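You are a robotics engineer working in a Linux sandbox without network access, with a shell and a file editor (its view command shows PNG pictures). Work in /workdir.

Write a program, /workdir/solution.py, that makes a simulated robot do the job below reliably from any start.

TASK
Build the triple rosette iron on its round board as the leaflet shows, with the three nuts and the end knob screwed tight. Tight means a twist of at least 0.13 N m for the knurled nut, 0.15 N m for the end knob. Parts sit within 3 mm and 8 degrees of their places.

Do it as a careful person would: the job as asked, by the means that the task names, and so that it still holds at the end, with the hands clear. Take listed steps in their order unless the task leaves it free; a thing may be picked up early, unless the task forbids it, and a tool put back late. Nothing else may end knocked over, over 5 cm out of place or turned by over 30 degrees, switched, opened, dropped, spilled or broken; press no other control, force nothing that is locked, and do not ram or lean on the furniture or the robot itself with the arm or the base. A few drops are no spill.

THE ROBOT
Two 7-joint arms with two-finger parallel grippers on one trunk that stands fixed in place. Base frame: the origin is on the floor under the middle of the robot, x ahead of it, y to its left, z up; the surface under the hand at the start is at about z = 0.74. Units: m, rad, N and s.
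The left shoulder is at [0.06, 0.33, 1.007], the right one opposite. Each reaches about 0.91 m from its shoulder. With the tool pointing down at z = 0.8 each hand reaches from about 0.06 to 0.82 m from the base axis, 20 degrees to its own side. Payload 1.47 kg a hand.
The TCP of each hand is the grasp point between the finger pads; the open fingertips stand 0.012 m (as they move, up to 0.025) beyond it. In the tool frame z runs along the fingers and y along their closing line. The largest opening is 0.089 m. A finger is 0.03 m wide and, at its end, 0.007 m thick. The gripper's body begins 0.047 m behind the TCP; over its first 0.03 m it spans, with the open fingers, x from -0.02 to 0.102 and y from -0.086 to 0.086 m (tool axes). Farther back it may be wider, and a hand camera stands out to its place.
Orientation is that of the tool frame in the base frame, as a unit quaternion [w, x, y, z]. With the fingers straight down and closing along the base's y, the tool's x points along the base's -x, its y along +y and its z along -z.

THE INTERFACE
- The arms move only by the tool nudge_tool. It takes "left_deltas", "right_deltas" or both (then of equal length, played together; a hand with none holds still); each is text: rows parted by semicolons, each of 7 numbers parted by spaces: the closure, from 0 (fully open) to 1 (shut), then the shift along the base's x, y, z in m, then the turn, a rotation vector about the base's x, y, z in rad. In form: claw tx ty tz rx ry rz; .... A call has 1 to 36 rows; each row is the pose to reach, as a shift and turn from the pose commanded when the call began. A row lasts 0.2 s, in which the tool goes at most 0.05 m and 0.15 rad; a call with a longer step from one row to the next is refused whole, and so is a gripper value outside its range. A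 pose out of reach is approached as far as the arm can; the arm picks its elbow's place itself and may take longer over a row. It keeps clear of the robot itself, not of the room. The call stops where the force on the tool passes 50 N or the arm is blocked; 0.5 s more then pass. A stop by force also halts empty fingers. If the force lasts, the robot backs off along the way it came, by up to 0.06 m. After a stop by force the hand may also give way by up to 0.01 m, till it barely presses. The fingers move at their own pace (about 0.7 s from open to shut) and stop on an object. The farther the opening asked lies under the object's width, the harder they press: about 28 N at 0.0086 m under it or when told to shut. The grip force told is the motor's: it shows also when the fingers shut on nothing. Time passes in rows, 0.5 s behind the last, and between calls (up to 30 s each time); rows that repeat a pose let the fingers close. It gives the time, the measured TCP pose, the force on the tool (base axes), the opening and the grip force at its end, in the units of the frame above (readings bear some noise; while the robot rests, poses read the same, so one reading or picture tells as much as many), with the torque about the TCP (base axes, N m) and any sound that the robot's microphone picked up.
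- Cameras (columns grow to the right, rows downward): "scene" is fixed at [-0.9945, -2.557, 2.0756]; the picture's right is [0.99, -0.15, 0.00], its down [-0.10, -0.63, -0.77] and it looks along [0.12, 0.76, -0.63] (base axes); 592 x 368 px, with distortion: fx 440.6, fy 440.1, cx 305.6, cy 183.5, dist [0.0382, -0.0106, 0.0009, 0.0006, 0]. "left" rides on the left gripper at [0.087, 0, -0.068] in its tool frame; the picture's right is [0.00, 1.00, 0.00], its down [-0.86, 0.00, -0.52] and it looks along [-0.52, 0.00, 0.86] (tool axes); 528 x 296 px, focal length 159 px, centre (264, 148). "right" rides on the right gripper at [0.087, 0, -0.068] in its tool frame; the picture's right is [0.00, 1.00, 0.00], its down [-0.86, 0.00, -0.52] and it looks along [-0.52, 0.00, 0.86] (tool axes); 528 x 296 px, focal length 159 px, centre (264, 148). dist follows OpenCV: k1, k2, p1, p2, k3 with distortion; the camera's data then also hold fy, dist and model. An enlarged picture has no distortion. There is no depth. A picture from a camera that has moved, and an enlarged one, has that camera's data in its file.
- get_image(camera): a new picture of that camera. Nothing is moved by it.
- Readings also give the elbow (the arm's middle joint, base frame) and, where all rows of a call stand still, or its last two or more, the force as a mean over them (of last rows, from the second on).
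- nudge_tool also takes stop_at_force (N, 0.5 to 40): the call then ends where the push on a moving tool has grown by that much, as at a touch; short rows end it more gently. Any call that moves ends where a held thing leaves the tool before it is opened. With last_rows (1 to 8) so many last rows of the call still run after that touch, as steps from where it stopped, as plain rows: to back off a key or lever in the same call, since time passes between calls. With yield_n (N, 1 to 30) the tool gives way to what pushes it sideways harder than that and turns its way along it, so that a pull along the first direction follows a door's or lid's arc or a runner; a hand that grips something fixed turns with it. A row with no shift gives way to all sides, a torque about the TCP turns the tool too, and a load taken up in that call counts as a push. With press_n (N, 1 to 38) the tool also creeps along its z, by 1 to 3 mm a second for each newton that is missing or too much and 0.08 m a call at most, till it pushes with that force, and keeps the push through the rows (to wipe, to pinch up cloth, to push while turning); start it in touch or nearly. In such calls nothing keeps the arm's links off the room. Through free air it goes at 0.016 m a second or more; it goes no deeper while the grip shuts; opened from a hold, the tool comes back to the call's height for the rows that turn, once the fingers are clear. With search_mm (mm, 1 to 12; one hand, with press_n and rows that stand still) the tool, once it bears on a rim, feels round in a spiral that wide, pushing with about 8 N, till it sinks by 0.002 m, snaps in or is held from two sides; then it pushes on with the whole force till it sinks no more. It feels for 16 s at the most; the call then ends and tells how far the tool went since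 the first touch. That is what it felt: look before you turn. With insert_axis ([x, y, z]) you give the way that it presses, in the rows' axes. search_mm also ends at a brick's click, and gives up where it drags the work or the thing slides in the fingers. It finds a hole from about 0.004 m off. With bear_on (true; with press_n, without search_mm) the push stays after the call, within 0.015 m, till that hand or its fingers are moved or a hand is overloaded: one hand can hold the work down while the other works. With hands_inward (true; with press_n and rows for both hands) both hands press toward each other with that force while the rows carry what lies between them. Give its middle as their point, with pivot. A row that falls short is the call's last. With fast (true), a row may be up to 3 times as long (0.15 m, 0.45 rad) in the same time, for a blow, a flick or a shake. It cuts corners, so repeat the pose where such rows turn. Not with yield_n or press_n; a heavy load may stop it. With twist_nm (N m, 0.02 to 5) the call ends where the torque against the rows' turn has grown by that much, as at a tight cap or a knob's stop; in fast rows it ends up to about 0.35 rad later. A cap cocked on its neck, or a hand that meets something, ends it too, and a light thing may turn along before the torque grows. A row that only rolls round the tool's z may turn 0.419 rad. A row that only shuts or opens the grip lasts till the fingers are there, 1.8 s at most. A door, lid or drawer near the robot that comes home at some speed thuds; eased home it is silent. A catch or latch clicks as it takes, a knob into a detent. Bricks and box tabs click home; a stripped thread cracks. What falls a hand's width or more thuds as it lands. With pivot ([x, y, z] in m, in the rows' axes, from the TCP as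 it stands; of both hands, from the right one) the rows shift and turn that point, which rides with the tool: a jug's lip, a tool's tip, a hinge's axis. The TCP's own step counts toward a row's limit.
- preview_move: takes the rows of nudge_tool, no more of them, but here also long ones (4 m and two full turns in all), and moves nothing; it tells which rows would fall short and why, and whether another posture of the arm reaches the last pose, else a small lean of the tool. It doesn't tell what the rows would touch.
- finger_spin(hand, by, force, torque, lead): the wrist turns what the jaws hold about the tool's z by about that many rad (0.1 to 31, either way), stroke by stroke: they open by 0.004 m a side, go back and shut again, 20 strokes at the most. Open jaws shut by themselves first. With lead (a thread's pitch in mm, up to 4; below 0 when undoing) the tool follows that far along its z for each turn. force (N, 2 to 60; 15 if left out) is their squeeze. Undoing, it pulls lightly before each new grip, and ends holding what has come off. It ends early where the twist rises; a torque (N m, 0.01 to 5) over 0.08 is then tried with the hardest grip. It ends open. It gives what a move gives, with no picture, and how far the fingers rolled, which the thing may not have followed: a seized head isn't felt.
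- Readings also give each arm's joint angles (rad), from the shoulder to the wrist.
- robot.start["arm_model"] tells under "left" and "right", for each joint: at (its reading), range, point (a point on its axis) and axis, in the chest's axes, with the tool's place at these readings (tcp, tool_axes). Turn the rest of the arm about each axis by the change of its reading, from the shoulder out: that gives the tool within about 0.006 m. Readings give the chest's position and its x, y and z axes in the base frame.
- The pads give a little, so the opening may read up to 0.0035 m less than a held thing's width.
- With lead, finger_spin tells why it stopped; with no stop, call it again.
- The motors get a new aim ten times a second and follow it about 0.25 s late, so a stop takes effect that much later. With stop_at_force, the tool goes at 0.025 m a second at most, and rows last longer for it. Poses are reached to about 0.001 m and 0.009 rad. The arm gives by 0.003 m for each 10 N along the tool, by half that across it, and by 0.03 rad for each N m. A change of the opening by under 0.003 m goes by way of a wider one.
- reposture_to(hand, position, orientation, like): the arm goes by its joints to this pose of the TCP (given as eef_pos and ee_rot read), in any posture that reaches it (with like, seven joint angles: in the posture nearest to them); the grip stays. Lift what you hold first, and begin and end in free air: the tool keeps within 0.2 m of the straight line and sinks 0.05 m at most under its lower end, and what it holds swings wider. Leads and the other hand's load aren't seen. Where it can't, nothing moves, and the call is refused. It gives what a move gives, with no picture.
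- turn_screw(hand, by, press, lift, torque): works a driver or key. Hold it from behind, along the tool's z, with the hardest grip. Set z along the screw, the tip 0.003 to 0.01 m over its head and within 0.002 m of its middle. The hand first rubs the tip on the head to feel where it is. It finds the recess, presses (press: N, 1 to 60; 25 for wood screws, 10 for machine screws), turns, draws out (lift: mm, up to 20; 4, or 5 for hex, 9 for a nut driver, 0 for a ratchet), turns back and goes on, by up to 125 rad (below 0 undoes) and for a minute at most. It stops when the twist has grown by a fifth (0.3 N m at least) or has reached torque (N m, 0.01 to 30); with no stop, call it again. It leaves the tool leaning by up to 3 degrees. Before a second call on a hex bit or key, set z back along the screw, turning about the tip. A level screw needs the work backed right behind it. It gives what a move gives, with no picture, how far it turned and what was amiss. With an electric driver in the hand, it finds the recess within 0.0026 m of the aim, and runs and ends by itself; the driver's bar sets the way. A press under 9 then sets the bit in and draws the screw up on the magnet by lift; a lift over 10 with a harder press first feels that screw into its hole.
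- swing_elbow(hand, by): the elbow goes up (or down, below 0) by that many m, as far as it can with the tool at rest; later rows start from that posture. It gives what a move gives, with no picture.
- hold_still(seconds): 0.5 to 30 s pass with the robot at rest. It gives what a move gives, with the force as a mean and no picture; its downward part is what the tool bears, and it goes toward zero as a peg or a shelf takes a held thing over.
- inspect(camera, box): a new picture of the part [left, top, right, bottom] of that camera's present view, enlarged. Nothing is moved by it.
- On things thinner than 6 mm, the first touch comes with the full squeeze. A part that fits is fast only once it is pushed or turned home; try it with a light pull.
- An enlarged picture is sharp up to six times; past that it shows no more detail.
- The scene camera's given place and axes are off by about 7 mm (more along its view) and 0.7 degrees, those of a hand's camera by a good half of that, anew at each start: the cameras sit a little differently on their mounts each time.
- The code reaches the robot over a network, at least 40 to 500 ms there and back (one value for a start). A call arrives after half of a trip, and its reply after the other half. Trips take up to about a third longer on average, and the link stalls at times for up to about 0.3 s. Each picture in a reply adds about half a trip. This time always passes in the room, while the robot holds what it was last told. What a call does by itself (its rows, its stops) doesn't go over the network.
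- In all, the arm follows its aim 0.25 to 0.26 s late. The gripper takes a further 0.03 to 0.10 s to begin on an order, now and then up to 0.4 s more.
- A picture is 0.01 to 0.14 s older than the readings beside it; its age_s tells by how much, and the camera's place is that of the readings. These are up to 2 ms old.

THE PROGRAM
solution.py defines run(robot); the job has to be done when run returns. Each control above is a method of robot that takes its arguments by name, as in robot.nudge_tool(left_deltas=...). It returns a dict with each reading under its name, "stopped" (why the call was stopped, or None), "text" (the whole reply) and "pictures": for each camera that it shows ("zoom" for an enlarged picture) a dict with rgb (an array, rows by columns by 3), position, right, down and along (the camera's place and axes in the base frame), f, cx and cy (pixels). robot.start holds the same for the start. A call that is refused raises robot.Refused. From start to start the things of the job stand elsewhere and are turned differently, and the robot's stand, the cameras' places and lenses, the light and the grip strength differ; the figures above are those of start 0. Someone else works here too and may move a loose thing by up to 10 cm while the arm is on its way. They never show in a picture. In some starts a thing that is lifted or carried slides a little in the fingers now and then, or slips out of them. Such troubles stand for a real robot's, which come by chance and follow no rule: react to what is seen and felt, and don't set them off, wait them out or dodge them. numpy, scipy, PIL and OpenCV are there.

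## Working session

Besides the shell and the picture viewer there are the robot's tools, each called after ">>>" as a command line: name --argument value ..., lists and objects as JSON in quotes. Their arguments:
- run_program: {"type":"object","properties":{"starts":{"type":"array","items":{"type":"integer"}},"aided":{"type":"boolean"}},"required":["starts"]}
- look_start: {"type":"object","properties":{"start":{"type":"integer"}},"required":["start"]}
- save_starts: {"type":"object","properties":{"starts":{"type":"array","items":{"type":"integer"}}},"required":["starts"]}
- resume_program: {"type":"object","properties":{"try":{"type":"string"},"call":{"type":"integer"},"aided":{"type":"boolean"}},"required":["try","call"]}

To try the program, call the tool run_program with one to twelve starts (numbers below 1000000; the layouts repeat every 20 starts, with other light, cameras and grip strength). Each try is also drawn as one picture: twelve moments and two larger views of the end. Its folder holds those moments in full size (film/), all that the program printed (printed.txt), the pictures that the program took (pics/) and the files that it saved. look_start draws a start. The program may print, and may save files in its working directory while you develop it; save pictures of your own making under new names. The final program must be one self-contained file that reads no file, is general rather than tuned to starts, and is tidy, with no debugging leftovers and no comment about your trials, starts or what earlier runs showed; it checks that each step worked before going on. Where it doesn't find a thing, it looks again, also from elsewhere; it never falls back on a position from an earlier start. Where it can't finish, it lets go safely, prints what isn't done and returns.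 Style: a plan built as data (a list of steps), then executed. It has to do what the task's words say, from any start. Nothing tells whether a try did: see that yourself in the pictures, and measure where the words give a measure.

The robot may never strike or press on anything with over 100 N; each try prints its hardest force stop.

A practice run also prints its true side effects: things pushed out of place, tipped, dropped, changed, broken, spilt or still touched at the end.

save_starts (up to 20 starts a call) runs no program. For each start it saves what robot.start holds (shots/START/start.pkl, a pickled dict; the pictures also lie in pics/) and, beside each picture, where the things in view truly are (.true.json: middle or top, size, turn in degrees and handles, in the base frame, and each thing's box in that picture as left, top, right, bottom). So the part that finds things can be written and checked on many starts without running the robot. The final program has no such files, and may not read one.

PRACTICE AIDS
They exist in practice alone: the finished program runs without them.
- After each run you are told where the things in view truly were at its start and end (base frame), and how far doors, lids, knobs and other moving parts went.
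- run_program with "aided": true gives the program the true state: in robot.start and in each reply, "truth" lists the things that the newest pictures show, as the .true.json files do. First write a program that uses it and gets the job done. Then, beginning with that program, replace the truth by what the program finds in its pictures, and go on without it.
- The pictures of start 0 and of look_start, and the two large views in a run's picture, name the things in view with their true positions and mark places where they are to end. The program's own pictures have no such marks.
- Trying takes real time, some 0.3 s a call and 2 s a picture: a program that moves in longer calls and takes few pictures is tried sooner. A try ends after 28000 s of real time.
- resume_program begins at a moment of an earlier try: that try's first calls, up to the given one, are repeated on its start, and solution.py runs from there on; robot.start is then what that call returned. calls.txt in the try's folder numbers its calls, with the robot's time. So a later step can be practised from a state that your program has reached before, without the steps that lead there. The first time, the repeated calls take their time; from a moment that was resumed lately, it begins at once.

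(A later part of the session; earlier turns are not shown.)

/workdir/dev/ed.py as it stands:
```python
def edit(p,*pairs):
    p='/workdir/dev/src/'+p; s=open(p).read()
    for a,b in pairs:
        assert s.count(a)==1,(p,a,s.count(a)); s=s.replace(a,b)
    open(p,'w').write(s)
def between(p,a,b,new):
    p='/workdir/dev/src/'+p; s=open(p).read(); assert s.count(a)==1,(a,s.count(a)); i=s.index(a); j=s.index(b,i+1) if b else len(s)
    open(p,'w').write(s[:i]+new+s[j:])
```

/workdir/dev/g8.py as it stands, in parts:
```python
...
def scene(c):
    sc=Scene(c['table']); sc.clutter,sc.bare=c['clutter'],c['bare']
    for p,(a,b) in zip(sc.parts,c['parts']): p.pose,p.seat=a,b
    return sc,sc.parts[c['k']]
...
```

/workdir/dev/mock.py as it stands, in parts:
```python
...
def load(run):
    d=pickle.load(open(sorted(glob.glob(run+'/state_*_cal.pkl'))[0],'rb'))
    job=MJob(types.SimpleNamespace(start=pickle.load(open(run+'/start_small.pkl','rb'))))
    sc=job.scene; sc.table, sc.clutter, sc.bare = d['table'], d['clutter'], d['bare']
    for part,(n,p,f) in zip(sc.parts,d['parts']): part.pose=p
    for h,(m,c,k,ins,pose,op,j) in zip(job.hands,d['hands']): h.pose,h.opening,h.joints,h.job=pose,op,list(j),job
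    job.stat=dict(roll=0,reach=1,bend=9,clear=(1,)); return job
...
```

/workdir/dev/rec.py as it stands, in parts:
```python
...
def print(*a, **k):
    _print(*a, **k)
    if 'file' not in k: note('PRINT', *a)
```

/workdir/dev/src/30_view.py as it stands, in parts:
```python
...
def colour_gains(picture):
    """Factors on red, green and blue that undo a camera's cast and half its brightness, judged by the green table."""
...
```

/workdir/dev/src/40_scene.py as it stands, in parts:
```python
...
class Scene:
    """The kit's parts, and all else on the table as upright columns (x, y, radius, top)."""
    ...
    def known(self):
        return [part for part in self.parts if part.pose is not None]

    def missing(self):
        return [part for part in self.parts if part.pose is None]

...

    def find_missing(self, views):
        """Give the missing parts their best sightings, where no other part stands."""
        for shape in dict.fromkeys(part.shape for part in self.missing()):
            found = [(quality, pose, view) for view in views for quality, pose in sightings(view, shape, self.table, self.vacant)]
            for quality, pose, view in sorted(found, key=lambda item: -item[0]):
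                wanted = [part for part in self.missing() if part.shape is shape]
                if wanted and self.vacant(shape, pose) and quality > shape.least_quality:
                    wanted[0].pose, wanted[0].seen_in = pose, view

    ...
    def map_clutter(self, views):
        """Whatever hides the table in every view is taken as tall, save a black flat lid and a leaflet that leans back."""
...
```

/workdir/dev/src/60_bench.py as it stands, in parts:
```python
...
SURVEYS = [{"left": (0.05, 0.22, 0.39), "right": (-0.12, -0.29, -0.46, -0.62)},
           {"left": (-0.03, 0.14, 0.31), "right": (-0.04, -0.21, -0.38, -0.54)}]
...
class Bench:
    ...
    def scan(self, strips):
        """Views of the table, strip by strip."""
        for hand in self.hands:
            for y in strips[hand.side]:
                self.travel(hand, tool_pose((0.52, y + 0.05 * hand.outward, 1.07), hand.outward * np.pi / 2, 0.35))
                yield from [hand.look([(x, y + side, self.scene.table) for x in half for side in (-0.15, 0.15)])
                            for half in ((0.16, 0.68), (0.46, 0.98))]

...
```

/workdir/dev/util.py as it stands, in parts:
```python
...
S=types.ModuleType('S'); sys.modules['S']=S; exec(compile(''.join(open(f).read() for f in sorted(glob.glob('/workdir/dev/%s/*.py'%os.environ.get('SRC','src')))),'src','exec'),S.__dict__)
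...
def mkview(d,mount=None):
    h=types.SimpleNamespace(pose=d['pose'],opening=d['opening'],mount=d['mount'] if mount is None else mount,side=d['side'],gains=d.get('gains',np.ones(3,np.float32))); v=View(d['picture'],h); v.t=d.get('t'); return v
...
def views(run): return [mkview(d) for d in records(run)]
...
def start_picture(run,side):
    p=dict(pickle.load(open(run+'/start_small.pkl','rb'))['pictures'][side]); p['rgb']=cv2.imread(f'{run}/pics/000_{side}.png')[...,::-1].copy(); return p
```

```bash
cd /workdir/dev; cat src/10_head.py src/30_view.py src/60_bench.py
```

```text
"""Assemble the triple rosette iron on its round board.

The hand cameras find the parts and are calibrated on the board's outlines. Each
part is measured before it is gripped, in the fingers, and after it is set down.
Lengths are in m, angles in rad; a pose is a 4 x 4 matrix in the base frame.
"""
import contextlib
import copy
import functools
import itertools
from collections import namedtuple
from dataclasses import dataclass, replace

import cv2
import numpy as np
from scipy import ndimage
from scipy.spatial import KDTree
from scipy.spatial.distance import cdist
from scipy.spatial.transform import Rotation

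MM = 0.001
TURN = 2 * np.pi


class Trouble(Exception):
    """A step did not work; it may be tried again."""


class GaveUp(Exception):
    """The job cannot be finished."""


class Moved(Exception):
    """A part is no longer where it was seen, or has left the fingers."""

    def __init__(self, part):
        super().__init__(f"the {part.shape.name} is not where it was")
        self.part = part


# ------------------------------------------------------------------ poses

def make_pose(position=(0, 0, 0), rotvec=(0, 0, 0)):
    pose = np.eye(4)
    pose[:3, :3] = Rotation.from_rotvec(rotvec).as_matrix()
    pose[:3, 3] = position
    return pose


def upright(x=0.0, y=0.0, z=0.0, yaw=0.0):
    return make_pose((x, y, z), (0, 0, yaw))


def tool_pose(position, yaw, lean=0.0):
    """The fingers point down, leaning toward the camera's side by `lean`."""
    return upright(*position, yaw) @ make_pose(rotvec=(0, np.pi + lean, 0))


def shifted(pose, x=0.0, y=0.0, z=0.0):
    return upright(x, y, z) @ pose


def turned(pose, angle, about=None):
    """The pose turned about the vertical through its own origin, or through that of another pose."""
    origin = (pose if about is None else about)[:3, 3]
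    return upright(*origin, angle) @ upright(*-origin) @ pose


def inverse(pose):
    return np.linalg.inv(pose)


def apply(pose, points):
    return np.asarray(points) @ pose[:3, :3].T + pose[:3, 3]


def rotvec_between(start, end):
    return Rotation.from_matrix(end[:3, :3] @ start[:3, :3].T).as_rotvec()


def angle_between(start, end):
    return np.linalg.norm(rotvec_between(start, end))


def yaw_of(pose):
    return np.arctan2(-pose[0, 1], pose[1, 1])


def tilt_of(pose):
    return np.arccos(min(1.0, abs(pose[2, 2])))


def wrap(angle, period=TURN):
    return (angle + period / 2) % period - period / 2


def apart(a, b):
    """The level distance between two poses."""
    return np.linalg.norm(a[:2, 3] - b[:2, 3])


def unit(vectors):
    return vectors / (np.linalg.norm(vectors, axis=-1, keepdims=True) + 1e-12)


def direction(angle):
    return np.stack([np.cos(angle), np.sin(angle)], -1)


# ------------------------------------------------------------------ the gripper

FULL_OPENING = 0.0889
PICTURE_SIZE = np.array([528, 296])
NOMINAL_MOUNT = make_pose((0.087, 0, -0.068), (0, -0.5434, 0)) @ upright(yaw=np.pi / 2)


def fingertip(opening):
    """How far the fingertips stand beyond the TCP; the fingers swing on links."""
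    return np.sqrt(0.055 ** 2 - (0.009 - opening / 2) ** 2) - 0.03


def finger_boxes(opening):
    """Boxes (x, y and z ranges in the tool frame) around fingers, links and palm."""
    half, tip = opening / 2, fingertip(opening)
    boxes = [((-0.022, 0.022), (-0.054, 0.054), (-0.078, -0.044)), ((-0.03, 0.03), (-0.054, 0.054), (-0.1, -0.078))]
    for side in (-1, 1):
        boxes += [((-0.016, 0.016), (side * half, side * (half + 0.008)), (tip - 0.02, tip)),
                  ((-0.017, 0.017), (side * half, side * (half + 0.015)), (tip - 0.06, tip - 0.019)),
                  ((-0.017, 0.017), (side * half, side * (half + 0.026)), (-0.05, tip - 0.039)),
                  ((-0.01, 0.01), (side * 0.03, side * (0.056 + 0.7 * half)), (-0.08, tip - 0.058))]
    return boxes


def filled(boxes, spacing):
    """Points throughout these boxes."""
    return np.array([point for box in boxes for point in itertools.product(
        *(np.linspace(a, b, int(np.ceil(abs(b - a) / step)) + 1) for (a, b), step in zip(box, spacing)))])


@functools.cache
def gripper_points(opening):
    """Points that fill the fingers, the body with its side box, the camera on its boom, and the wrist."""
    body = [((-0.038, 0.038), (-0.052, 0.052), (-0.16, -0.1)), ((-0.058, -0.03), (-0.025, 0.025), (-0.118, -0.08)),
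            ((0.075, 0.105), (-0.022, 0.022), (-0.098, -0.064)), ((0.036, 0.075), (-0.007, 0.007), (-0.12, -0.095))]
    wrist = rings(*[(0.052, z) for z in np.linspace(-0.3, -0.16, 12)])[::6]
    return np.vstack([filled(finger_boxes(opening) + body, (0.011, 0.011, 0.022)), wrist])


# ------------------------------------------------------------------ pictures

TABLE_COLOUR = np.array([88, 118, 91])


def colour_gains(picture):
    """Factors on red, green and blue that undo a camera's cast and half its brightness, judged by the green table."""
    plane = filled([((0.36, 0.72), (-0.4, 0.3), (TABLE_HEIGHT, TABLE_HEIGHT))], [0.005] * 3)
    local = (plane - picture["position"]) @ np.transpose([picture[axis] for axis in ("right", "down", "along")])
    pixels = (picture["cx"], picture["cy"]) + picture["f"] * local[:, :2] / local[:, 2:]
    tones = np.log(View.sample(cv2.blur(np.asarray(picture["rgb"]), (3, 3)), pixels[None])[0] + 1)
    tints = tones - tones.mean(1, keepdims=True)
    areas = KDTree(tints).query_ball_point(tints[::20], 0.08)
    greenness = tints[::20, 1] - np.percentile(tints[:, 1], 5)
    table = max(zip(areas, greenness), key=lambda pair: len(pair[0]) * pair[1] ** 3)[0]
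    cast = np.median(tones[table], 0) - np.log(TABLE_COLOUR)
    return np.exp(cast.mean() / 2 - cast).astype(np.float32)


class View:
    """A hand camera's picture. Its place follows from the tool's pose and the camera's mount."""

    def __init__(self, picture, hand):
        self.hand, self.tool, self.opening = hand, hand.pose.copy(), hand.opening
        self.rgb = np.asarray(picture["rgb"])
        self.focal, self.centre = picture["f"], np.array([picture["cx"], picture["cy"]])
        raw = self.rgb.astype(np.float32)
        balanced, self.glare = raw * hand.gains, np.clip((raw - 238) / 14, 0, 1)
        smooth = cv2.GaussianBlur(balanced + self.glare * (balanced.max(2, keepdims=True) - balanced), (0, 0), 0.7)
        red, green, blue = smooth.transpose(2, 0, 1)
        self.channels = np.dstack([smooth, 1.5 * smooth.min(2) - 0.5 * smooth.max(2),
                                   np.clip(130 * (red - blue) / (red + blue + 20), 10, 75)])
        self.bare = (green > 1.07 * red + 1) & (green > 1.03 * blue) & (blue > 0.45 * green)
        self.warm = (red - blue > np.minimum(0.3 * green + 4, 30)) & (red > 0.88 * green)
        self.hue = (green - blue) / np.maximum(red - blue, 1)
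        light = np.median(green[self.bare] if self.bare.any() else green)
        self.dark = (green < 0.62 * light) & (green < 1.2 * red + 4) & (red < 1.3 * green + 6)
        self.unhidden = np.ones(self.rgb.shape[:2], np.float32)
        for box in finger_boxes(self.opening):
            corners = self.project(apply(self.tool, list(itertools.product(*box))))
            cv2.fillConvexPoly(self.unhidden, cv2.convexHull(corners.clip(-9999, 9999).astype(np.int32)), 0)
        self.unhidden = cv2.erode(self.unhidden, np.ones((9, 9)), borderValue=0)

    @property
    def camera(self):
        return self.tool @ self.hand.mount

    def project(self, points):
        local = apply(inverse(self.camera), points)
        return self.centre + self.focal * local[..., :2] / np.maximum(local[..., 2:], 0.005)

    def point_at(self, pixel, height):
        """Where the ray through a pixel meets the level plane at that height."""
        ray = self.camera[:3, :3] @ np.append((np.asarray(pixel) - self.centre) / self.focal, 1)
        return self.camera[:3, 3] + ray * (height - self.camera[2, 3]) / ray[2]

    def pixels_per_metre(self, point):
        return self.focal / max(apply(inverse(self.camera), point)[2], 0.02)

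    @staticmethod
    def sample(image, pixels, border=cv2.BORDER_REPLICATE):
        image, pixels = np.asarray(image, np.float32), np.asarray(pixels - 0.5, np.float32)
        return cv2.remap(image, pixels, None, cv2.INTER_LINEAR, borderMode=border)

    def covered(self, parts, margin):
        """The pixels on which these parts may lie."""
        mask = np.zeros(self.bare.shape, np.float32)
        for part in parts:
            for x, y, radius, top in part.shape.pillars:
                rim = [(*point, z) for point in arc(radius + margin, centre=(x, y)) for z in (0, top + 0.6 * margin)]
                cv2.fillConvexPoly(mask, cv2.convexHull(self.project(apply(part.pose, rim)).astype(np.int32)), 1)
        return mask

    def shows(self, pixels):
        """Whether a grid of pixels lies in the picture and clear of the fingers."""
        return self.sample(self.unhidden, pixels, cv2.BORDER_CONSTANT) > 0.99


# ------------------------------------------------------------------ getting about and finding things

SURVEYS = [{"left": (0.05, 0.22, 0.39), "right": (-0.12, -0.29, -0.46, -0.62)},
           {"left": (-0.03, 0.14, 0.31), "right": (-0.04, -0.21, -0.38, -0.54)}]
# Yaw from the arm's direction, lean, distance, and how far the camera aims beside the board's middle.
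CALIBRATION_VIEWS = [(1.8, 0.0, 0.2, 0.0), (1.9, 0.5, 0.19, 0.05), (3.1, 0.0, 0.17, -0.03),
                     (3.2, 0.5, 0.3, 0.0), (4.4, 0.4, 0.2, -0.06), (4.5, 0.0, 0.25, 0.06)]
# How a held part may have moved: it has slid down, or else it was pushed along the fingers.
SLID, PUSHED = (1 * MM, 0.5 * MM, 8 * MM, 0.01, 0.03, 0.03), (9 * MM, 0.5 * MM, 9 * MM, 0.01, 0.18, 0.06)
MARGIN = 0.022


def seen_from(point, yaw, lean, distance):
    """The tool's pose whose camera looks at the point from that distance."""
    pose = tool_pose((0, 0, 0), yaw, lean)
    return shifted(pose, *point - apply(pose @ NOMINAL_MOUNT, (0, 0, distance)))


class Bench:
    """The two hands and what they know of the table. One hand works while the other is parked."""

    def __init__(self, robot):
        self.hands = [Hand(robot, side) for side in ("left", "right")]
        self.scene = Scene(TABLE_HEIGHT)
        self.board, self.overview = self.scene.board, []

    def lift_needed(self, hand, pose):
        return self.scene.lift_needed(hand.points_with_load(pose), MARGIN, [hand.held])

    def cleared(self, hand, pose):
        """The pose, raised clear of all things and drawn within reach."""
        for _ in range(2):
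            pose = hand.drawn_in(shifted(pose, z=self.lift_needed(hand, pose)))
        return pose

    def route(self, hand, goal):
        """A path to the goal that rises as far as the things in between ask for."""
        line = [hand.unbent(pose) for pose in [hand.pose] + hand.line(hand.pose, goal, hand.yaw_change(goal), 0.03)]
        heights = ndimage.maximum_filter1d([self.cleared(hand, pose)[2, 3] for pose in line], 3)
        heights = np.minimum(np.maximum.accumulate(heights), np.maximum.accumulate(heights[::-1])[::-1])
        corners = [hand.pose] + [shifted(pose, z=height - pose[2, 3]) for pose, height in zip(line, heights)] + [goal]
        path = [hand.drawn_in(pose) for start, end in zip(corners, corners[1:]) for pose in hand.line(start, end, step=0.025)]
        return thinned([hand.pose] + path, 0.025 if hand.held else 0.042)

    def unwind(self, hand):
        """Bring an arm that has wound itself up back to its usual posture, high up ahead of its shoulder."""
        if hand.wound_up():
            note("UNWIND", hand.side, hand.joints)
            ahead = tool_pose((*hand.shoulder[:2] + (0.42, 0), self.scene.table + 0.36), np.pi)
            hand.raise_elbow()
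            with contextlib.suppress(Trouble):
                hand.go(self.route(hand, hand.unbent(shifted(hand.pose, *(ahead - hand.pose)[:3, 3]))))
            if hand.pose[2, 3] > self.scene.table + 0.28:
                hand.reposture(ahead)
            note("unwound", hand.pose[:3, 3], hand.joints)

    def park(self, hand):
        parked = tool_pose((0.28, 0.48 * hand.outward, 1.1), hand.outward * np.pi / 2)
        if apart(hand.pose, parked) > 0.05:
            self.unwind(hand)
            hand.go(self.route(hand, parked))
            if hand.outward * hand.elbow[1] < 0.2:
                hand.raise_elbow()

    def travel(self, hand, goal):
        """Go to the goal over all things; if it lies down among them, feel the way there."""
        for other in self.hands:
            if other is not hand:
                self.park(other)
        self.unwind(hand)
        depth = self.lift_needed(hand, goal)
        above = shifted(goal, z=depth) if depth > 0.01 else goal
        hand.go(self.route(hand, hand.drawn_in(above)))
        if hand.wound_up():
            hand.raise_elbow()
        if above is not goal:
            hand.go([hand.drawn_in(pose) for pose in hand.line(above, goal, step=0.02)], stop_at_force=8)

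    def rise(self, hand, height):
        """Go straight up to this height over the table, or as far as the arm can."""
        goal = shifted(hand.pose, z=max(0, self.scene.table + height - hand.pose[2, 3]))
        with contextlib.suppress(Trouble):
            hand.go([hand.drawn_in(pose) for pose in hand.line(hand.pose, goal, step=0.025)])

    def scan(self, strips):
        """Views of the table, strip by strip."""
        for hand in self.hands:
            for y in strips[hand.side]:
                self.travel(hand, tool_pose((0.52, y + 0.05 * hand.outward, 1.07), hand.outward * np.pi / 2, 0.35))
                yield from [hand.look([(x, y + side, self.scene.table) for x in half for side in (-0.15, 0.15)])
                            for half in ((0.16, 0.68), (0.46, 0.98))]

    def survey(self):
        """Look over the table, and again from other places while parts are missing."""
        self.overview = []
        for hand in self.hands:
            self.rise(hand, 0.3)
        for strips in SURVEYS:
            self.overview += self.scan(strips)
            self.scene.find_missing(self.overview)
            self.scene.map_clutter(self.overview)
            if not self.scene.missing():
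                return
        raise Trouble("not found: " + ", ".join(part.shape.name for part in self.scene.missing()))

    def view_of(self, points, turn, lean, distance):
        """A view of these points, taken by the nearer arm from a side that is turned from its direction."""
        centre = points.mean(0)
        hand = min(self.hands, key=lambda hand: np.linalg.norm(hand.shoulder - centre))
        yaw = hand.azimuth(upright(*centre)) + turn
        self.travel(hand, self.cleared(hand, hand.unbent(seen_from(centre, yaw, lean, distance))))
        if not hand.held and hand.closure:
            hand.set_opening(FULL_OPENING, rest=3)
        return hand.look(points)

    def searches(self, part):
        """Views and the bounds that they cover: around a part's last place first, then all over the table."""
        table, last, bare = self.scene.table, part.last_place[:2], self.scene.bare
        around = part.shape.kind.box(upright(*last, table), 0.13)
        yield ([self.view_of(around, turn, 0.35, 0.34) for turn in (3.1, 2.0, 4.2)],
               (*last - 0.2, table), (*last + 0.2, table + 0.2))
        for strips in SURVEYS:
            yield list(self.scan(strips)), (*bare.min(0) - 0.06, table), (*bare.max(0) + 0.06, table + 0.08)

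    def find_again(self, part, patience=2):
        """Search for a part, and see from close by how it stands or lies; begin anew if it is moved meanwhile."""
        kind = part.shape.kind
        for hand in self.hands:
            self.rise(hand, 0.22)
        for views, low, high in self.searches(part):
            for centre in self.scene.traces(views, kind, low, high):
                share = self.scene.identify(part, views, centre, 0.7)
                if not share:
                    continue
                box, hint = part.shape.box(part.pose, 0.018), part.pose @ part.shape.rest
                centre = apply(part.pose, part.shape.points.mean(0))
                try:
                    close = [self.view_of(box, turn, 0.15, 0.16 + kind.radius) for turn in (2.1, 3.1, 4.1)]
                finally:
                    part.pose = None
                if self.scene.identify(part, close, centre, max(0.6, 1.55 - share), [hint]):
                    note("found again", close[0].index, kind.name, part.shape.tilt or tilt_of(part.pose), part.pose[:3, 3])
                    return self.scene.forget_clutter(part)
                if share > 1.15 and patience:
                    part.last_place = centre
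                    return self.find_again(part, patience - 1)
        raise GaveUp(f"the {kind.name} is nowhere to be found")

    def calibrate(self):
        """Find the cameras' mounts, the board and the table's height together, from views of the board's outlines."""
        board, matches = self.board, []
        for hand in self.hands[::-1]:
            for turn, lean, distance, beside in CALIBRATION_VIEWS:
                yaw = hand.azimuth(board.pose) + turn
                aim = board.pose[:3, 3] + (*beside * direction(yaw + 1), BOARD_TOP)
                self.travel(hand, self.cleared(hand, seen_from(aim, yaw, lean, distance)))
                view = hand.look(BOARD.box(board.pose, -0.01))
                pose, quality = track([view], BOARD, board.pose, (0.012, 0.012, 0.012, 0.01, 0.01, 0.06))
                note("calibration view", view.index, quality)
                if quality > 0.6:
                    points, pixels, normals, weights = match_edges(view, edges_at(BOARD.rows, pose), 1.5)
                    matches.append((view, apply(inverse(pose), points), pixels, normals, weights))
        if any(sum(match[0].hand is hand for match in matches) < 4 for hand in self.hands):
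            raise Moved(board)
        start = board.pose

        def misfit(values):
            for hand, change in zip(self.hands, values[4:].reshape(2, 6)):
                hand.mount = NOMINAL_MOUNT @ make_pose(change[:3], change[3:])
            board.pose = start @ upright(*values[:4])
            return np.concatenate([((view.project(apply(board.pose, points)) - pixels) * normals).sum(1)
                                   for view, points, pixels, normals, _ in matches])

        values, weights = np.zeros(16), np.concatenate([match[4] for match in matches])
        spread = np.array([0.02, 0.02, 0.003, 0.1] + [0.005, 0.005, 0.01, 0.01, 0.01, 0.01] * 2)
        for tolerance in (30, 3, 1):
            values = solve(misfit, values, spread, 0.05 * weights, tolerance)
        error = np.sqrt(np.average(np.minimum(misfit(values) ** 2, 9), weights=weights))
        note("calibration", len(matches), error, 1000 * values, board.pose[:3, 3], yaw_of(board.pose))
        if error > 1:
            misfit(np.zeros(16))
            raise Moved(board)
        self.scene.table = board.pose[2, 3]
        for part in self.scene.parts[1:]:
            guess = shifted(part.pose, z=self.scene.table - part.pose[2, 3])
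            part.pose, _ = track([part.seen_in], part.shape, guess, (0.012, 0.012, 0, 0, 0, 0.05))
        self.scene.map_clutter(self.overview)

    def measure(self, hand, part, spread):
        """Measure a loose part where it should stand, unless it lies and would be seen edge on."""
        if part.shape.tilt and hand.pose[2, 0] < -0.25:
            return
        shape = self.scene.as_seen(part.shape, part.pose)
        view = hand.look(shape.box(part.pose, 0.004 + spread))
        fits = [track([view], shape, part.pose, (reach, reach, 0, 0, 0, reach / shape.radius / 2))
                for reach in {spread, 3 * MM}]
        pose, quality = max(fits, key=lambda fit: fit[1])
        note("measure", view.index, part.shape.name, quality, pose[:3, 3], yaw_of(pose), 1000 * apart(pose, part.pose))
        if quality < 0.75 * shape.least_quality:
            raise Moved(part)
        part.pose = pose

    def measure_board(self, hand):
        """Measure the board by its free outlines and by the moulds and the stem on it."""
        rows = [edges_at(part.shape.rows, part.seat) for part in self.scene.fitted() if part.shape.period]
        shape = replace(BOARD, rows=np.vstack(rows + MARKS[len(rows):]))
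        view = hand.look(shape.box(self.board.pose, -0.005))
        for spread in (3 * MM, 12 * MM):
            pose, quality = track([view], shape, self.board.pose, (spread, spread, 0, 0, 0, 13 * spread))
            note("board", view.index, quality, pose[:3, 3], yaw_of(pose), 1000 * (pose - self.board.pose)[:2, 3])
            if quality > 0.3:
                return self.scene.set_board(pose)
        raise Trouble("the board is not to be made out") if self.scene.fitted() else Moved(self.board)

    def measure_held(self, hand):
        """Measure the part in the fingers, in case it has moved there; tells whether it was made out."""
        shape, guess = hand.held.shape, hand.pose @ hand.inside
        view = hand.look(shape.box(guess, 0.008))
        pads = upright(*apply(hand.pose, (0, 0, 0.015)), yaw_of(hand.pose))
        best = least = 0.55
        cases = [(SLID, slide, 0.05 * (slide > 0)) for slide in np.arange(0, shape.slack, 0.011)] + [(PUSHED, 0, 0.1)]
        for spread, slide, doubt in cases:
            with contextlib.suppress(Trouble):
                pose, quality = track([view], shape, shifted(guess, z=-slide), spread, pads, firmness=3)
                if quality - doubt > best:
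                    best, hand.inside = quality - doubt, inverse(hand.pose) @ pose
        note("held", view.index, best, best, 1000 * (hand.pose @ hand.inside - guess)[:3, 3], rotvec_between(guess, hand.pose @ hand.inside))
        return best > least

    def measure_fitted(self, hand, part, above=0.0):
        """How a part lies off its seat, or off a place that far above it, in the seat's frame; None if it is not there."""
        seat = shifted(self.board.pose @ part.seat, z=above)
        view = hand.look(part.shape.box(seat, 0.006))
        pose, quality = track([view], part.shape, seat, (2 * MM, 2 * MM, 4 * MM, 0, 0, 0.006 / part.shape.radius))
        offset = inverse(seat) @ pose
        note("fitted", view.index, part.shape.name, quality, 1000 * offset[:3, 3], np.degrees(yaw_of(offset)))
        return offset if quality > 0.28 else None
```

```bash
cd /workdir/dev; cat y10.py; cat y5.py; cat m1.py; cat build.py
```

```text
"""survey detection under synthetic camera faults"""
from util import *
import time
S.note=lambda *a: None
COND={'base':((1,1,1),0,0),'cyan':((0.72,1.08,1.3),0,0),'red':((1.35,0.95,0.75),0,0),'magenta':((1.2,0.85,1.15),0,0),'yellow':((1.05,1.1,0.7),0,0),
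      'dark':((0.55,)*3,0,1.5),'bright':((1.45,)*3,0,0),'blur':((1,1,1),1.1,0),'noise':((1,1,1),0,6)}
rng=np.random.default_rng(0)
def spoil(p,c):
    g,b,n=COND[c]; im=p['rgb']*np.array(g,np.float32)
    if b: im=cv2.GaussianBlur(im,(0,0),b)
    return dict(p,rgb=(im+n*rng.standard_normal(im.shape)).clip(0,255).astype(np.uint8))
if __name__=='__main__':
  names=sys.argv[2:] or list(COND)[1:]
  for k,d in enumerate(sorted(glob.glob('../runs/03[78]_*'))):
    if k%2!=int(sys.argv[1]): continue
    with open(d+'/views.pkl','rb') as f: R=[pickle.load(f) for _ in range(14)]
    ref=None; out=[]; t0=time.time()
    for c in dict.fromkeys(('base',names[k%len(names)],names[(k//2+3)%len(names)])):
        if d.endswith('431') and c!='base': continue
        G={s:colour_gains(spoil(start_picture(d,s),c)) for s in('left','right')}
        V=[mkview(dict(r,picture=spoil(r['picture'],c),gains=G[r['side']])) for r in R]
        sc=Scene(0.74); sc.find_missing(V); sc.map_clutter(V); ref=ref or sc
        wrong=[p.shape.name for p in sc.known() if not any(q.shape is p.shape and apart(p.pose,q.pose)<0.012 for q in ref.known())]
        out.append(f"{c}:{[p.shape.name for p in sc.missing()] or 'ok'}{wrong or ''} {len(sc.clutter)}")
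    print(d[-3:],' | '.join(out),f'{time.time()-t0:.0f}s',flush=True)
from util import *
R=[]
with open('../runs/038_start431/views.pkl','rb') as f:
    for _ in range(28): R.append(pickle.load(f))
ims=[]; P=upright(0.361,-0.186,0.74)
for i,r in enumerate(R):
    v=mkview(r); px=v.project(apply(P,[(0,0,0.04)]))
    if not v.shows(px[None]).all(): continue
    g=by_colour(v,GRIP,0.74); s=sightings(v,GRIP,0.74,lambda *a:True)
    m=np.zeros(v.bare.shape,np.uint8); cv2.fillConvexPoly(m,cv2.convexHull(v.project(apply(P,GRIP.points)).astype(np.int32)),1); m=m>0
    d=(v.channels[...,0]-v.channels[...,2])
    print(i,[x[:2,3] for x in g],[(round(q,2),p[:2,3]) for q,p in s],'warm %.2f hue %.2f r-b %.0f'%(v.warm[m].mean(),np.median(v.hue[m&v.warm]),np.percentile(d[m&v.warm],75)),np.median(v.rgb[m&v.warm],0),np.median(v.rgb[v.bare],0))
    ims.append(draw(v,[],str(i)))
tile(ims[:6],3)

def run(robot):
    robot, job = _begin(robot)
    plan = make_plan()[_STATE['next'] if _STATE else 0:]
    try:
        while plan:
            job.carry_out(plan[0])
            note("done:", plan.pop(0).name)
            _dump(job, f'next{15 - len(plan)}', 15 - len(plan))
    except GaveUp as trouble:
        print(f"stopping, as {trouble}; not done: " + "; ".join(step.name for step in plan))
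    finally:
        job.leave()
    if len(job.scene.fitted()) > 3 and job.board.pose is not None:
        hand = min(job.hands, key=lambda h: apart(upright(*h.shoulder), job.board.pose))
        job.travel(hand, job.cleared(hand, seen_from(job.board.pose[:3, 3] + (0, 0, 0.08), hand.azimuth(job.board.pose) + 3.14, 0.3, 0.3)))
        hand.look(BOARD.box(job.board.pose, 0.03))
"""build.py main.py [state.pkl] -> solution.py (dev)"""
import sys,glob,base64,pickle
src=''.join(open(f).read() for f in sorted(glob.glob('/workdir/dev/src/*.py'))).replace('    print("done:", plan','    note("done:", plan').replace('print(f"{step.name}: ','note("TROUBLE", f"{step.name}: ')+open('/workdir/dev/rec.py').read()
if len(sys.argv)>2:
    st=pickle.load(open('/workdir/shots/4/start.pkl','rb'))
    src+='\n_STATE=_pickle.loads(_b64.b64decode(%r))\n'%base64.b64encode(open(sys.argv[2],'rb').read())
    run=sys.argv[2].rsplit('/',1)[0]
    src+='_START=_pickle.loads(_b64.b64decode(%r))\n'%base64.b64encode(open(run+'/start_small.pkl','rb').read())
    print('resume at call',pickle.load(open(sys.argv[2],'rb'))['call'])
else: src+='\n_STATE=None\n'
src+='''
def _begin(robot):
    robot = _Counting(robot)
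    if _STATE:
        robot.start = {**_START, **{k: v for k, v in robot.start.items() if k != 'pictures'}}
    small = {k: v for k, v in robot.start.items() if k not in ('truth',)}
    small['pictures'] = {c: {k: v for k, v in p.items() if k != 'rgb'} for c, p in small['pictures'].items()}
    _pickle.dump(small, open('start_small.pkl', 'wb'))
    job = Job(robot)
    if _STATE:
        _load(job, _STATE)
        for h, d in zip(job.hands, _STATE['hands']): h.pose, h.opening, h.joints = d[4:]
    return robot, job
'''
src+=open(sys.argv[1]).read()
open('/workdir/solution.py','w').write(src); compile(src,'s','exec')
```

```bash
cd /workdir/dev; python - <<'E'
from ed import *
edit('40_scene.py',
('''    def find_missing(self, views):
        """Give the missing parts their best sightings, where no other part stands."""''',
'''    def find_missing(self, views, share=1.0):
        """Give the missing parts their best sightings of that share of the usual quality, where no other part stands."""'''),
("quality > shape.least_quality:","quality > share * shape.least_quality:"))
edit('60_bench.py',
('''        for strips in SURVEYS:
            self.overview += self.scan(strips)
            self.scene.find_missing(self.overview)
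''','''        for strips, shares in zip(SURVEYS, [(1.0,), (1.0, 0.8)]):
            self.overview += self.scan(strips)
            for share in shares:
                self.scene.find_missing(self.overview, share)
'''))
E
cat > y12.py <<'E'
from util import *
import time
S.note=lambda *a: None
d='../runs/038_start431'
with open(d+'/views.pkl','rb') as f: R=[pickle.load(f) for _ in range(14)]
G={s:colour_gains(start_picture(d,s)) for s in('left','right')}
print(G)
V=[mkview(dict(r,gains=G[r['side']])) for r in R]
sc=Scene(0.74); sc.find_missing(V); sc.map_clutter(V)
print([p.shape.name for p in sc.missing()], len(sc.clutter))
for p in sc.known(): print(p.shape.name,p.pose[:2,3])
E
time python y12.py; cat src/70_job.py
```

```text
{'left': array([0.946, 0.99 , 1.099], dtype=float32), 'right': array([1.267, 0.892, 0.774], dtype=float32)}
[] 1843
board [ 0.498 -0.024]
heart mould [0.288 0.088]
flower mould [0.681 0.275]
clover mould [0.389 0.209]
stem [ 0.489 -0.238]
nut [0.575 0.242]
nut [ 0.346 -0.359]
nut [ 0.33  -0.118]
heat guard [ 0.38  -0.288]
wooden grip [ 0.36  -0.187]
end knob [ 0.557 -0.41 ]

# ------------------------------------------------------------------ the job

# `seat` is a part's pose on the board, `entry` the height at which it meets the pegs, studs or rod.
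Place = namedtuple("Place", "shape seat entry")
# `pose` is the tool's in the part's frame, `sweep` the poses through which it tips the part from there,
# `play` how much wider than the part the fingers come, and `room` the clearance that the hand must keep.
Grip = namedtuple("Grip", "cost width pose sweep play room", defaults=[(), 0.02, 0.003])
Way = namedtuple("Way", "cost hand grip")
YAWS = np.arange(24) * TURN / 24
LEANS = (0.0, 0.3, 0.55, -0.3, -0.5, 0.85)
LEAN_RANGE = (-0.8, 1.3)
CROSSING = 0.85  # how far an arm turns toward the other side to set a part down
HOVER = 0.04
PAD = 0.015  # half a finger's width
AIMS = [(0, 0), *1.2 * MM * direction(np.radians([0, 120, 240, 180, 60, 300]))]  # tried in turn until a part goes on
SNUG = 0.11, 0.007, 0.11  # the twist, depth and pace of a stroke that feels for the thread's end
ATTEMPTS = 12


def standing_grip(shape, yaw, lean):
    """The grip of a part from above; leaning, the fingertips take a low one near their lower corner."""
    aside = 0.01 * lean * (shape.hold < 0.01)
    height = max(shape.hold + 0.006 * abs(np.tan(lean)), 0.0025 + (PAD + 0.002 - abs(aside)) * abs(np.sin(lean)))
    return tool_pose((0, 0, height), yaw, lean) @ upright(aside, 0, -fingertip(shape.width))


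def sides_of(shape, cramped):
    """The directions from which the fingers can close on a part, as (cost, width, frame)."""
    for yaw in YAWS:
        skew = np.arcsin(abs(np.sin(yaw) * np.sin(shape.tilt)))
        if not (shape.tilt and shape.period) or abs(np.sin(yaw)) < 0.01:
            yield 0, shape.width, upright(yaw=yaw)
        elif shape.kind.height < 0.03 and (cramped or skew > 1.5):
            across = shape.hull[:, :2] @ direction(yaw + np.pi / 2)
            yield 20 * np.sin(2 * skew), np.ptp(across), upright(yaw=yaw) @ upright(y=(across.min() + across.max()) / 2)


def carrying_grips(shape, cramped):
    """Grips that keep a part as it stands or lies; in a cramped place also narrow, oblique and off-centre ones."""
    asides = (-0.009, 0.009, -0.027, 0.027) if shape.tilt and shape.kind is GRIP else (-0.009, 0.009)
    for cost, width, side in sides_of(shape, cramped):
        grips = [Grip(cost + 6 * abs(lean) + 3 * (not 0 <= lean < 0.6), width, side @ standing_grip(shape, 0, lean))
                 for lean in LEANS]
        grips += [Grip(cost + 4, width, grips[0].pose @ upright(aside)) for aside in asides * cramped]
        yield from grips
        for extra, room in ((2, 0.003), (20, 0), (40, -0.004)) * cramped:
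            yield from [grip._replace(cost=grip.cost + extra, play=0.009, room=room) for grip in grips]


def tipping_grips(shape, tilt):
    """Grips from which the hand's lean tips a fallen part to that tilt."""
    stages = [shape.tilted(stage, shape.spin) for stage in np.linspace(shape.tilt, tilt, 5)]
    before, after = stages[0].waist, stages[-1].waist
    aside = np.linspace(-0.008, 0.008, 17)
    for yaw, change in ((0, tilt - shape.tilt), (np.pi, shape.tilt - tilt)):
        for lean in np.linspace(LEAN_RANGE[0] - min(change, 0), LEAN_RANGE[1] - max(change, 0), 9):
            depths = [(height - PAD * abs(np.sin(angle)) + aside * np.sin(angle)) / np.cos(angle)
                      for height, angle in ((before - 0.002, lean), (after + 0.002, lean + change))]
            depth = np.minimum(*depths).clip(max=0.01) - 0.01 * np.abs(aside)
            grip = tool_pose((0, 0, before), yaw, lean) @ upright(aside[depth.argmax()], 0, depth.max() - fingertip(shape.width))
            bite = depth.max() + np.ptp(shape.barrel) / 2 * abs(grip[:3, 2] @ shape.rest[:3, 2])
            for turn in ([0] if shape.period else YAWS) if bite > 0.003 else []:
                poses = [upright(yaw=turn) @ stage.rest @ inverse(shape.rest) @ grip for stage in stages]
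                yield Grip(500 * max(0, 0.006 - bite) + 2 * abs(lean) + 4 * tilt, shape.width, poses[0], poses[1:])


def over(part, grip, gap):
    """The tool's pose over a grip, with the fingertips that far above the part."""
    tips = apply(grip.pose, (0, 0, fingertip(grip.width)))[2]
    return part.pose @ shifted(grip.pose, z=part.shape.height - tips + gap)


class Job(Bench):
    """Carries out the steps, and tries again after a mishap."""

    def __init__(self, robot):
        super().__init__(robot)
        self.mishaps, self.tight = [], set()

    # -- choosing how to take and to place a part

    def room(self, hand, pose, opening, without):
        points = hand.points(pose, opening)
        return self.scene.clearance(points, without) if points[:, 2].min() > self.scene.table - 0.003 else -np.inf

    def strain(self, hand, pose):
        """How awkward a pose is: a turned or straight wrist, a stretched arm, or an attitude that has led to a mishap."""
        repeats = sum(other is hand and angle_between(old, pose) < 0.4 for other, old in self.mishaps)
        posture = hand.posture(pose)
        return abs(hand.roll_at(pose)) + 20 * max(0, 0.05 - posture.spare) + 4 * max(0, 0.5 - posture.bend) + 3 * repeats

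    def placing(self, hand, part, inside, place):
        """The best way for a hand to put a part, held like this, in its place: (cost, seat), or None."""
        shape, board = part.shape, self.board.pose
        if shape.thread and tilt_of(inside) > 0.25:
            return None
        turns = np.arange(0, TURN - 0.01, shape.period) if shape.period else YAWS
        passed, span, spare_roll = [part, self.board], shape.stroke, 0.6
        if shape is NUT:
            toward_rod = yaw_of(place.seat) - yaw_of(place.seat @ inverse(inside))
            turns = toward_rod + np.array([NUT_WINDOW[1], -NUT_WINDOW[0]])
            passed, spare_roll = passed + self.scene.fitted(), 0.04
        best = None
        for turn in turns:
            seat = turned(place.seat, turn)
            tool = board @ seat @ inverse(inside)
            poses = [turned(tool, -angle) for angle in np.unique(np.linspace(0, span, 4))]
            above = shifted(tool, z=place.entry - seat[2, 3] + 0.025)
            if all(hand.reaches(pose, spare_roll) for pose in poses + [above]):
                cost = self.strain(hand, turned(above, -span / 2))
                if best is None or cost < best[0]:
                    room = min(self.room(hand, pose, shape.width + 0.012, passed) for pose in poses)
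                    cost += 150 * max(0, 0.02 - room)
                    if room > 0.001 and (best is None or cost < best[0]):
                        best = cost, seat
        return best

    def best_way(self, part, grips, place=None):
        """The best hand and grip, if a place is given one that serves to put the part there; None if there is none."""
        options = []
        for hand, grip in itertools.product(self.hands, grips):
            poses = [part.pose @ pose for pose in (grip.pose, *grip.sweep)]
            if all(hand.reaches(pose) for pose in poses + [over(part, grip, HOVER)]):
                crossing = max(0, -hand.outward * part.pose[1, 3])
                options.append((grip.cost + max(self.strain(hand, pose) for pose in poses) + 3 * crossing, hand, grip, poses))
        best = Way(np.inf, None, None)
        for cost, hand, grip, poses in sorted(options, key=lambda option: option[0]):
            if cost >= best.cost:
                break
            room = min(self.room(hand, pose, grip.width + grip.play, [part])
                       for pose in poses[::2] + [over(part, grip, 0.012)])
            cost += 200 * max(0, 0.02 - room)
            if room > grip.room and cost < best.cost:
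                placing = self.placing(hand, part, inverse(grip.pose), place) if place else (0, None)
                if placing and cost + placing[0] < best.cost:
                    best = Way(cost + placing[0], hand, grip)
        return best if best.hand else None

    def taking(self, part, place=None):
        """The best way to take a part and carry it."""
        return self.best_way(part, carrying_grips(part.shape, cramped=not place), place)

    def tipping(self, part):
        """The best way to tip a fallen part toward upright where it lies, if that is on the open table."""
        shape = part.shape
        footprint = apply(upright(*part.pose[:2, 3], self.scene.table), rings((shape.radius, 0)))
        if self.scene.clearance(footprint, [part]) < 0.003:
            return None
        tilts = [tilt for tilt in shape.releases if 0.1 < shape.tilt - tilt < 1.9]
        return self.best_way(part, [grip for tilt in tilts for grip in tipping_grips(shape, tilt)])

    def spots_for(self, hand, way_on):
        """Free poses on the table for the held part, from which `way_on(part)` finds a way: (cost, pose)."""
        part = hand.held
        spots = [upright(*spot, self.scene.table) for spot in self.scene.free_spots(part)]
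        spots = [spot for spot in spots if hand.outward * hand.azimuth(spot) > -CROSSING]
        for spot in spots[2 * len(self.mishaps):][:100]:
            for turn in (2.3, 3.9, 1.6, 4.7, np.pi):
                part.pose = turned(spot, hand.azimuth(spot) + turn - yaw_of(inverse(hand.inside)))
                tool = part.pose @ inverse(hand.inside)
                if (all(hand.reaches(shifted(tool, z=z)) for z in (0, 0.06))
                        and self.room(hand, tool, hand.width + 0.012, [part]) > MARGIN):
                    if way := way_on(part):
                        yield way.cost + self.strain(hand, tool), part.pose
                    if not part.shape.tilt:
                        break

    # -- handling

    def pick(self, part, hand, grip):
        note("grasp", part.shape.name, hand.side, yaw_of(part.pose @ grip.pose), round(np.arcsin(grip.pose[2, 0]), 2), grip.width)
        self.travel(hand, over(part, grip, HOVER))
        if hand.wound_up():
            self.travel(hand, over(part, grip, HOVER))
        hand.set_opening(grip.width + grip.play)
        self.measure(hand, part, 0.012)
        hand.go(hand.line(hand.pose, over(part, grip, 0.012), step=0.01), stop_at_force=8)
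        self.measure(hand, part, 0.003)
        hand.settle(over(part, grip, 0.012))
        goal = part.pose @ grip.pose
        if self.scene.over_board(goal):
            self.tight.clear()
        if hand.feel(goal, 5):
            raise Trouble(f"the fingers met something beside the {part.shape.name}")
        hand.set_opening(max(0, grip.width - 0.009), rest=4)
        note("grip", hand.opening, hand.reply[hand.side + "_grip_force"], 1000 * (hand.pose - goal)[:3, 3])
        hand.width = grip.width
        try:
            if not hand.grips():
                raise Moved(part)
            self.measure(hand, part, 0.003)
        except (Moved, Trouble):
            hand.set_opening(grip.width + grip.play)
            raise
        hand.held, hand.inside = part, inverse(hand.pose) @ part.pose

    def set_aside(self, hand, way_on):
        """Put the held part down on a free spot of the table, from which there is a way on."""
        part, spots = hand.held, list(itertools.islice(self.spots_for(hand, way_on), 5))
        if not spots:
            raise Trouble(f"there is no free spot for the {part.shape.name}")
        part.pose = pose = min(spots, key=lambda spot: spot[0])[1]
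        note("set aside", part.shape.name, pose[:3, 3])
        self.travel(hand, shifted(pose @ inverse(hand.inside), z=part.shape.headroom))
        hand.lower(2 * part.shape.headroom, 4)
        if (hand.pose @ hand.inside - pose)[2, 3] > 0.009:
            hand.inside = inverse(hand.pose) @ pose
            raise Trouble(f"the {part.shape.name} has slid in the fingers, or its spot is not free")
        hand.release()

    def check_hold(self, hand):
        """Measure the held part; one that has turned too far for that is put down, to be taken anew."""
        part = hand.held
        if not self.measure_held(hand):
            self.set_aside(hand, self.taking)
            raise Moved(part)

    def tip_up(self, part):
        """Tip a fallen part toward upright; where there is no room for that, first move it to where there is."""
        if not any(hand.held for hand in self.hands):
            way = self.tipping(part) or self.taking(part)
            if not way:
                raise Trouble(f"no hand can take the fallen {part.shape.name}")
            _, hand, grip = way
            self.pick(part, hand, grip)
            if grip.sweep:
                note("tip", round(np.arcsin(grip.sweep[-1][2, 0]), 2))
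                lifted = shifted(hand.pose @ inverse(grip.pose), z=0.008)
                corners = [hand.pose] + [lifted @ pose for pose in (grip.pose, *grip.sweep)]
                with contextlib.suppress(Trouble):
                    hand.go([pose for start, end in zip(corners, corners[1:]) for pose in hand.line(start, end)])
                hand.lower(0.012, 4)
                hand.release()
        for hand in self.hands:
            if hand.held:
                self.set_aside(hand, self.tipping)
        part.lose()

    def restore(self):
        """Find what has moved, and stand up what has fallen over."""
        if self.board.lost:
            self.survey()
        for part in self.scene.parts[1:]:
            for _ in range(6):
                if part.lost:
                    self.find_again(part)
                if not part.shape.tilt:
                    break
                self.tip_up(part)
            else:
                raise GaveUp(f"the {part.shape.name} does not stay upright")

    def loose(self, shape):
        """The parts of this shape that are not yet fitted; one that has fallen on the board goes first."""
        parts = [part for part in self.scene.parts if part.shape is shape and part.seat is None]
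        return [part for part in parts if self.scene.over_board(part.pose)] or parts

    def fell_into(self, place):
        """Whether a part that slipped from the fingers was found in its place; it counts as fitted then."""
        shape = place.shape
        for part in self.loose(shape):
            offset = inverse(self.board.pose @ place.seat) @ part.pose
            skew = wrap(yaw_of(offset), shape.period) if shape.period else 0
            if (not any(hand.held for hand in self.hands) and tilt_of(offset) < 0.1 and abs(skew) < 0.08
                    and np.hypot(*offset[:2, 3]) < 0.002 and offset[2, 3] < shape.thread + 0.002):
                part.seat = turned(place.seat, yaw_of(offset) - skew)
                part.pose = self.board.pose @ part.seat
                return True
        return False

    def fetch(self, place):
        """Get the part for a place into a hand that can put it there, if need be by way of the table."""
        for _ in range(3):
            if not any(hand.held for hand in self.hands):
                for aim in (place, None):
                    ways = [(*way, part) for part in self.loose(place.shape) if (way := self.taking(part, aim))]
                    if ways:
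                        break
                else:
                    raise Trouble(f"no hand can take the {place.shape.name}")
                _, hand, grip, part = min(ways, key=lambda way: way[0])
                self.pick(part, hand, grip)
            hand = next(hand for hand in self.hands if hand.held)
            if self.placing(hand, hand.held, hand.inside, place):
                return hand
            self.set_aside(hand, lambda part: self.taking(part, place))
        raise Trouble(f"no hand can put the {place.shape.name} in its place")

    def come_over(self, hand, part, inside, place):
        """Bring the hand over a place, and choose the part's seat there, where the wrist's true roll is known."""
        for there in (False, True):
            placing = self.placing(hand, part, inside, place)
            if not placing:
                raise Trouble(f"the {hand.side} hand cannot work at the {part.shape.name}'s place")
            if there:
                return placing[1]
            height = place.entry - place.seat[2, 3] + part.shape.headroom
            tool = shifted(self.board.pose @ placing[1] @ inverse(inside), z=height)
            self.travel(hand, self.cleared(hand, hand.eased(turned(tool, -part.shape.stroke / 2))))

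    def confirm(self, hand, part):
        """Look at a part that was let go, if need be from other sides, and make sure that it sits on its seat."""
        for turn in (None, 3.1, 2.1, 4.1):
            if turn is None:
                hand.move(shifted(hand.pose, z=0.02))
            else:
                side = seen_from(part.pose[:3, 3], hand.azimuth(part.pose) + turn, 0.3, 0.2)
                self.travel(hand, self.cleared(hand, side))
                self.measure_board(hand)
            offset = self.measure_fitted(hand, part)
            if offset is not None and np.abs(offset[:3, 3]).max() < 0.0035 and abs(yaw_of(offset)) < 0.135:
                return True
        return False

    # -- the steps

    def fit(self, place):
        """Bring a part over its place and lower it until it rests; a threaded part stays in the fingers."""
        if self.fell_into(place):
            return
        hand = self.fetch(place)
        part, planned, depth = hand.held, hand.inside, place.entry - place.seat[2, 3]
        seat = self.come_over(hand, part, planned, place)

        def tool_at(gap):
            return shifted(self.board.pose @ seat @ inverse(hand.inside), z=depth + gap)

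        def shortfall():
            return (hand.pose @ hand.inside - self.board.pose @ seat)[2, 3] - part.shape.thread

        self.travel(hand, turned(tool_at(part.shape.headroom), -part.shape.stroke / 2))
        self.measure_board(hand)
        self.check_hold(hand)
        for aside in AIMS:
            if angle_between(planned, hand.inside) > 0.08 and not self.placing(hand, part, hand.inside, place):
                raise Trouble(f"the {part.shape.name} has turned in the fingers")
            hand.settle(shifted(tool_at(0.003), *aside))
            hand.lower(depth + 0.008, 6)
            note("insert", 1000 * (hand.pose @ hand.inside - self.board.pose @ seat)[:3, 3], hand.reply.get(hand.side + "_ft_force"))
            if shortfall() > 0.0015:
                self.check_hold(hand)
            if (short := shortfall()) < 0.0028:
                break
            hand.move(shifted(hand.pose, z=(tool_at(0.006) - hand.pose)[2, 3]))
        else:
            raise Trouble(f"the {part.shape.name} stops {short / MM:.0f} mm too high")
        part.seat, part.pose = seat, self.board.pose @ seat
        if not part.shape.thread:
            hand.release()
            if not self.confirm(hand, part):
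                part.seat = None
                raise Moved(part)

    def strokes_for(self, part, place):
        """The strokes that turn a part on its thread; a hand that is not there yet is brought there."""
        shape = part.shape

        def home(seat, inside):
            grip = standing_grip(shape, yaw_of(inverse(inside)), 0)
            return shifted(self.board.pose @ seat @ grip, z=shape.turning_hold - shape.hold)

        for hand in self.hands:
            if hand.held:
                return Strokes(hand, home(part.seat, hand.inside), shape)
        inside = inverse(standing_grip(shape, 0, 0))
        ways = [(*way, hand) for hand in self.hands if (way := self.placing(hand, part, inside, place))]
        if not ways:
            raise Trouble(f"no hand can turn the {shape.name}")
        hand = min(ways, key=lambda way: way[0])[2]
        seat = self.come_over(hand, part, inside, place)
        self.travel(hand, shifted(turned(home(seat, inside), -shape.stroke / 2), z=0.04))
        hand.set_opening(shape.width + 0.009)
        self.measure_board(hand)
        hand.settle(shifted(home(seat, inside), z=0.025))
        if hand.lower(0.025, 6):
            raise Trouble(f"the fingers met something beside the {shape.name}")
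        return Strokes(hand, home(seat, inside), shape)

    def skew(self, hand, mould):
        """How far a mould is turned from its outline."""
        offset = self.measure_fitted(hand, mould) if mould else None
        return 0.0 if offset is None else yaw_of(offset) - 0.02

    def screw(self, place):
        """Run a nut or the knob down and tighten it. A nut drags its mould round, so that is set straight first."""
        shape, fitted = place.shape, self.scene.fitted()
        there = [part for part in fitted if apart(part.seat, place.seat) < MM]
        if not any(part.shape is shape for part in there):
            self.fit(place)
            return self.screw(place)
        part = next(part for part in there if part.shape is shape)
        if part in self.tight:
            return
        mould = next((part for part in there if part.shape in MOULDS), None)
        strokes = self.strokes_for(part, place)
        hand, snug = strokes.hand, False
        if hand.held:
            strokes.catch_thread()
            if self.measure_fitted(hand, part, shape.thread) is None:
                part.seat = None
                raise Moved(part)
            strokes.run_down(TURN * (shape.thread / PITCH - 1.2) - strokes.span)
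        else:
            snug = strokes.turn_bearing(*SNUG)
        for _ in range(90):
            skew = self.skew(hand, mould)
            if snug and abs(skew) < 0.08:
                break
            if snug:
                strokes.turn_lightly(-strokes.span)
                snug = False
            elif abs(skew) > 0.05:
                strokes.turn_lightly(skew - 0.02)
            else:
                snug = strokes.turn_bearing(*SNUG)
        else:
            raise Trouble(f"the {shape.name}'s thread does not come to an end")
        if not any(strokes.turn_bearing(shape.torque + extra, 0.004, strokes.span / 16)
                   for extra in (0.08, 0.08, 0.06, 0.045, 0.03)):
            raise Trouble(f"the {shape.name} does not get tight")
        hand.move(turned(strokes.home, -strokes.span / 2))
        if not (self.confirm(hand, part) and (not mould or self.confirm(hand, mould))):
            raise Trouble(f"the {shape.name} does not sit as it should")
        self.tight.add(part)

    def carry_out(self, step):
        """Do a step. After a mishap, look for what has moved and go about it in another way."""
        self.mishaps = []
        for _ in range(ATTEMPTS):
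            try:
                self.restore()
                return step.action(self, *step.arguments)
            except (Moved, Trouble) as mishap:
                print(f"{step.name}: {mishap}")
                self.mishaps += [(hand, hand.pose) for hand in self.hands]
                if isinstance(mishap, Moved):
                    mishap.part.lose()
        raise GaveUp("it went wrong too often")

    def leave(self):
        """Stand down what is still held, and take both hands clear of the work."""
        for hand in self.hands:
            with contextlib.suppress(Moved, Trouble):
                if hand.held and hand.held.seat is None:
                    self.set_aside(hand, self.taking)
            with contextlib.suppress(Moved, Trouble):
                if hand.held:
                    hand.lower(hand.pose[2, 3] - self.scene.table, 4)
                    hand.release()
                self.park(hand)


# ------------------------------------------------------------------ the plan

Step = namedtuple("Step", "name action arguments", defaults=[()])
STUD_TOP = BOARD_TOP + STUD_HEIGHT
STEM_BASE = BOARD_TOP + HUB_HEIGHT
ROD_TOP = STEM_BASE + STEM_HEIGHT
GUARD_BASE = STEM_BASE + COLLAR_HEIGHT
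GRIP_BASE = GUARD_BASE + GUARD.height


def make_plan():
    """The leaflet's steps, in its order."""
    plan = [Step("find the parts", Job.survey), Step("calibrate the hand cameras on the board", Job.calibrate)]
    for shape, seat in zip(MOULDS, SEATS):
        plan.append(Step(f"set the {shape.name} in its outline", Job.fit, [Place(shape, seat, PEG_TOP)]))
    plan.append(Step("set the stem over the three studs", Job.fit, [Place(STEM, upright(z=STEM_BASE), STUD_TOP)]))
    for name in ("screw a nut tight on the {}'s stud", "tighten the {}'s nut again if it was disturbed"):
        for shape, seat in zip(MOULDS, SEATS):
            place = Place(NUT, shifted(seat, z=HUB_HEIGHT + ARM_THICKNESS), STUD_TOP)
            plan.append(Step(name.format(shape.name), Job.screw, [place]))
    return plan + [
        Step("slide the heat guard down the rod", Job.fit, [Place(GUARD, upright(z=GUARD_BASE), ROD_TOP)]),
        Step("slide the wooden grip down the rod", Job.fit, [Place(GRIP, upright(z=GRIP_BASE), ROD_TOP)]),
        Step("screw the end knob tight on the rod", Job.screw, [Place(KNOB, upright(z=GRIP_BASE + GRIP.height), ROD_TOP)]),
    ]


def run(robot):
    job, plan = Job(robot), make_plan()
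    try:
        while plan:
            job.carry_out(plan[0])
            print("done:", plan.pop(0).name)
    except GaveUp as reason:
        print(f"stopping, as {reason}; not done: " + "; ".join(step.name for step in plan))
    finally:
        job.leave()
real	0m12.017s
user	0m19.849s
sys	0m0.568s
```

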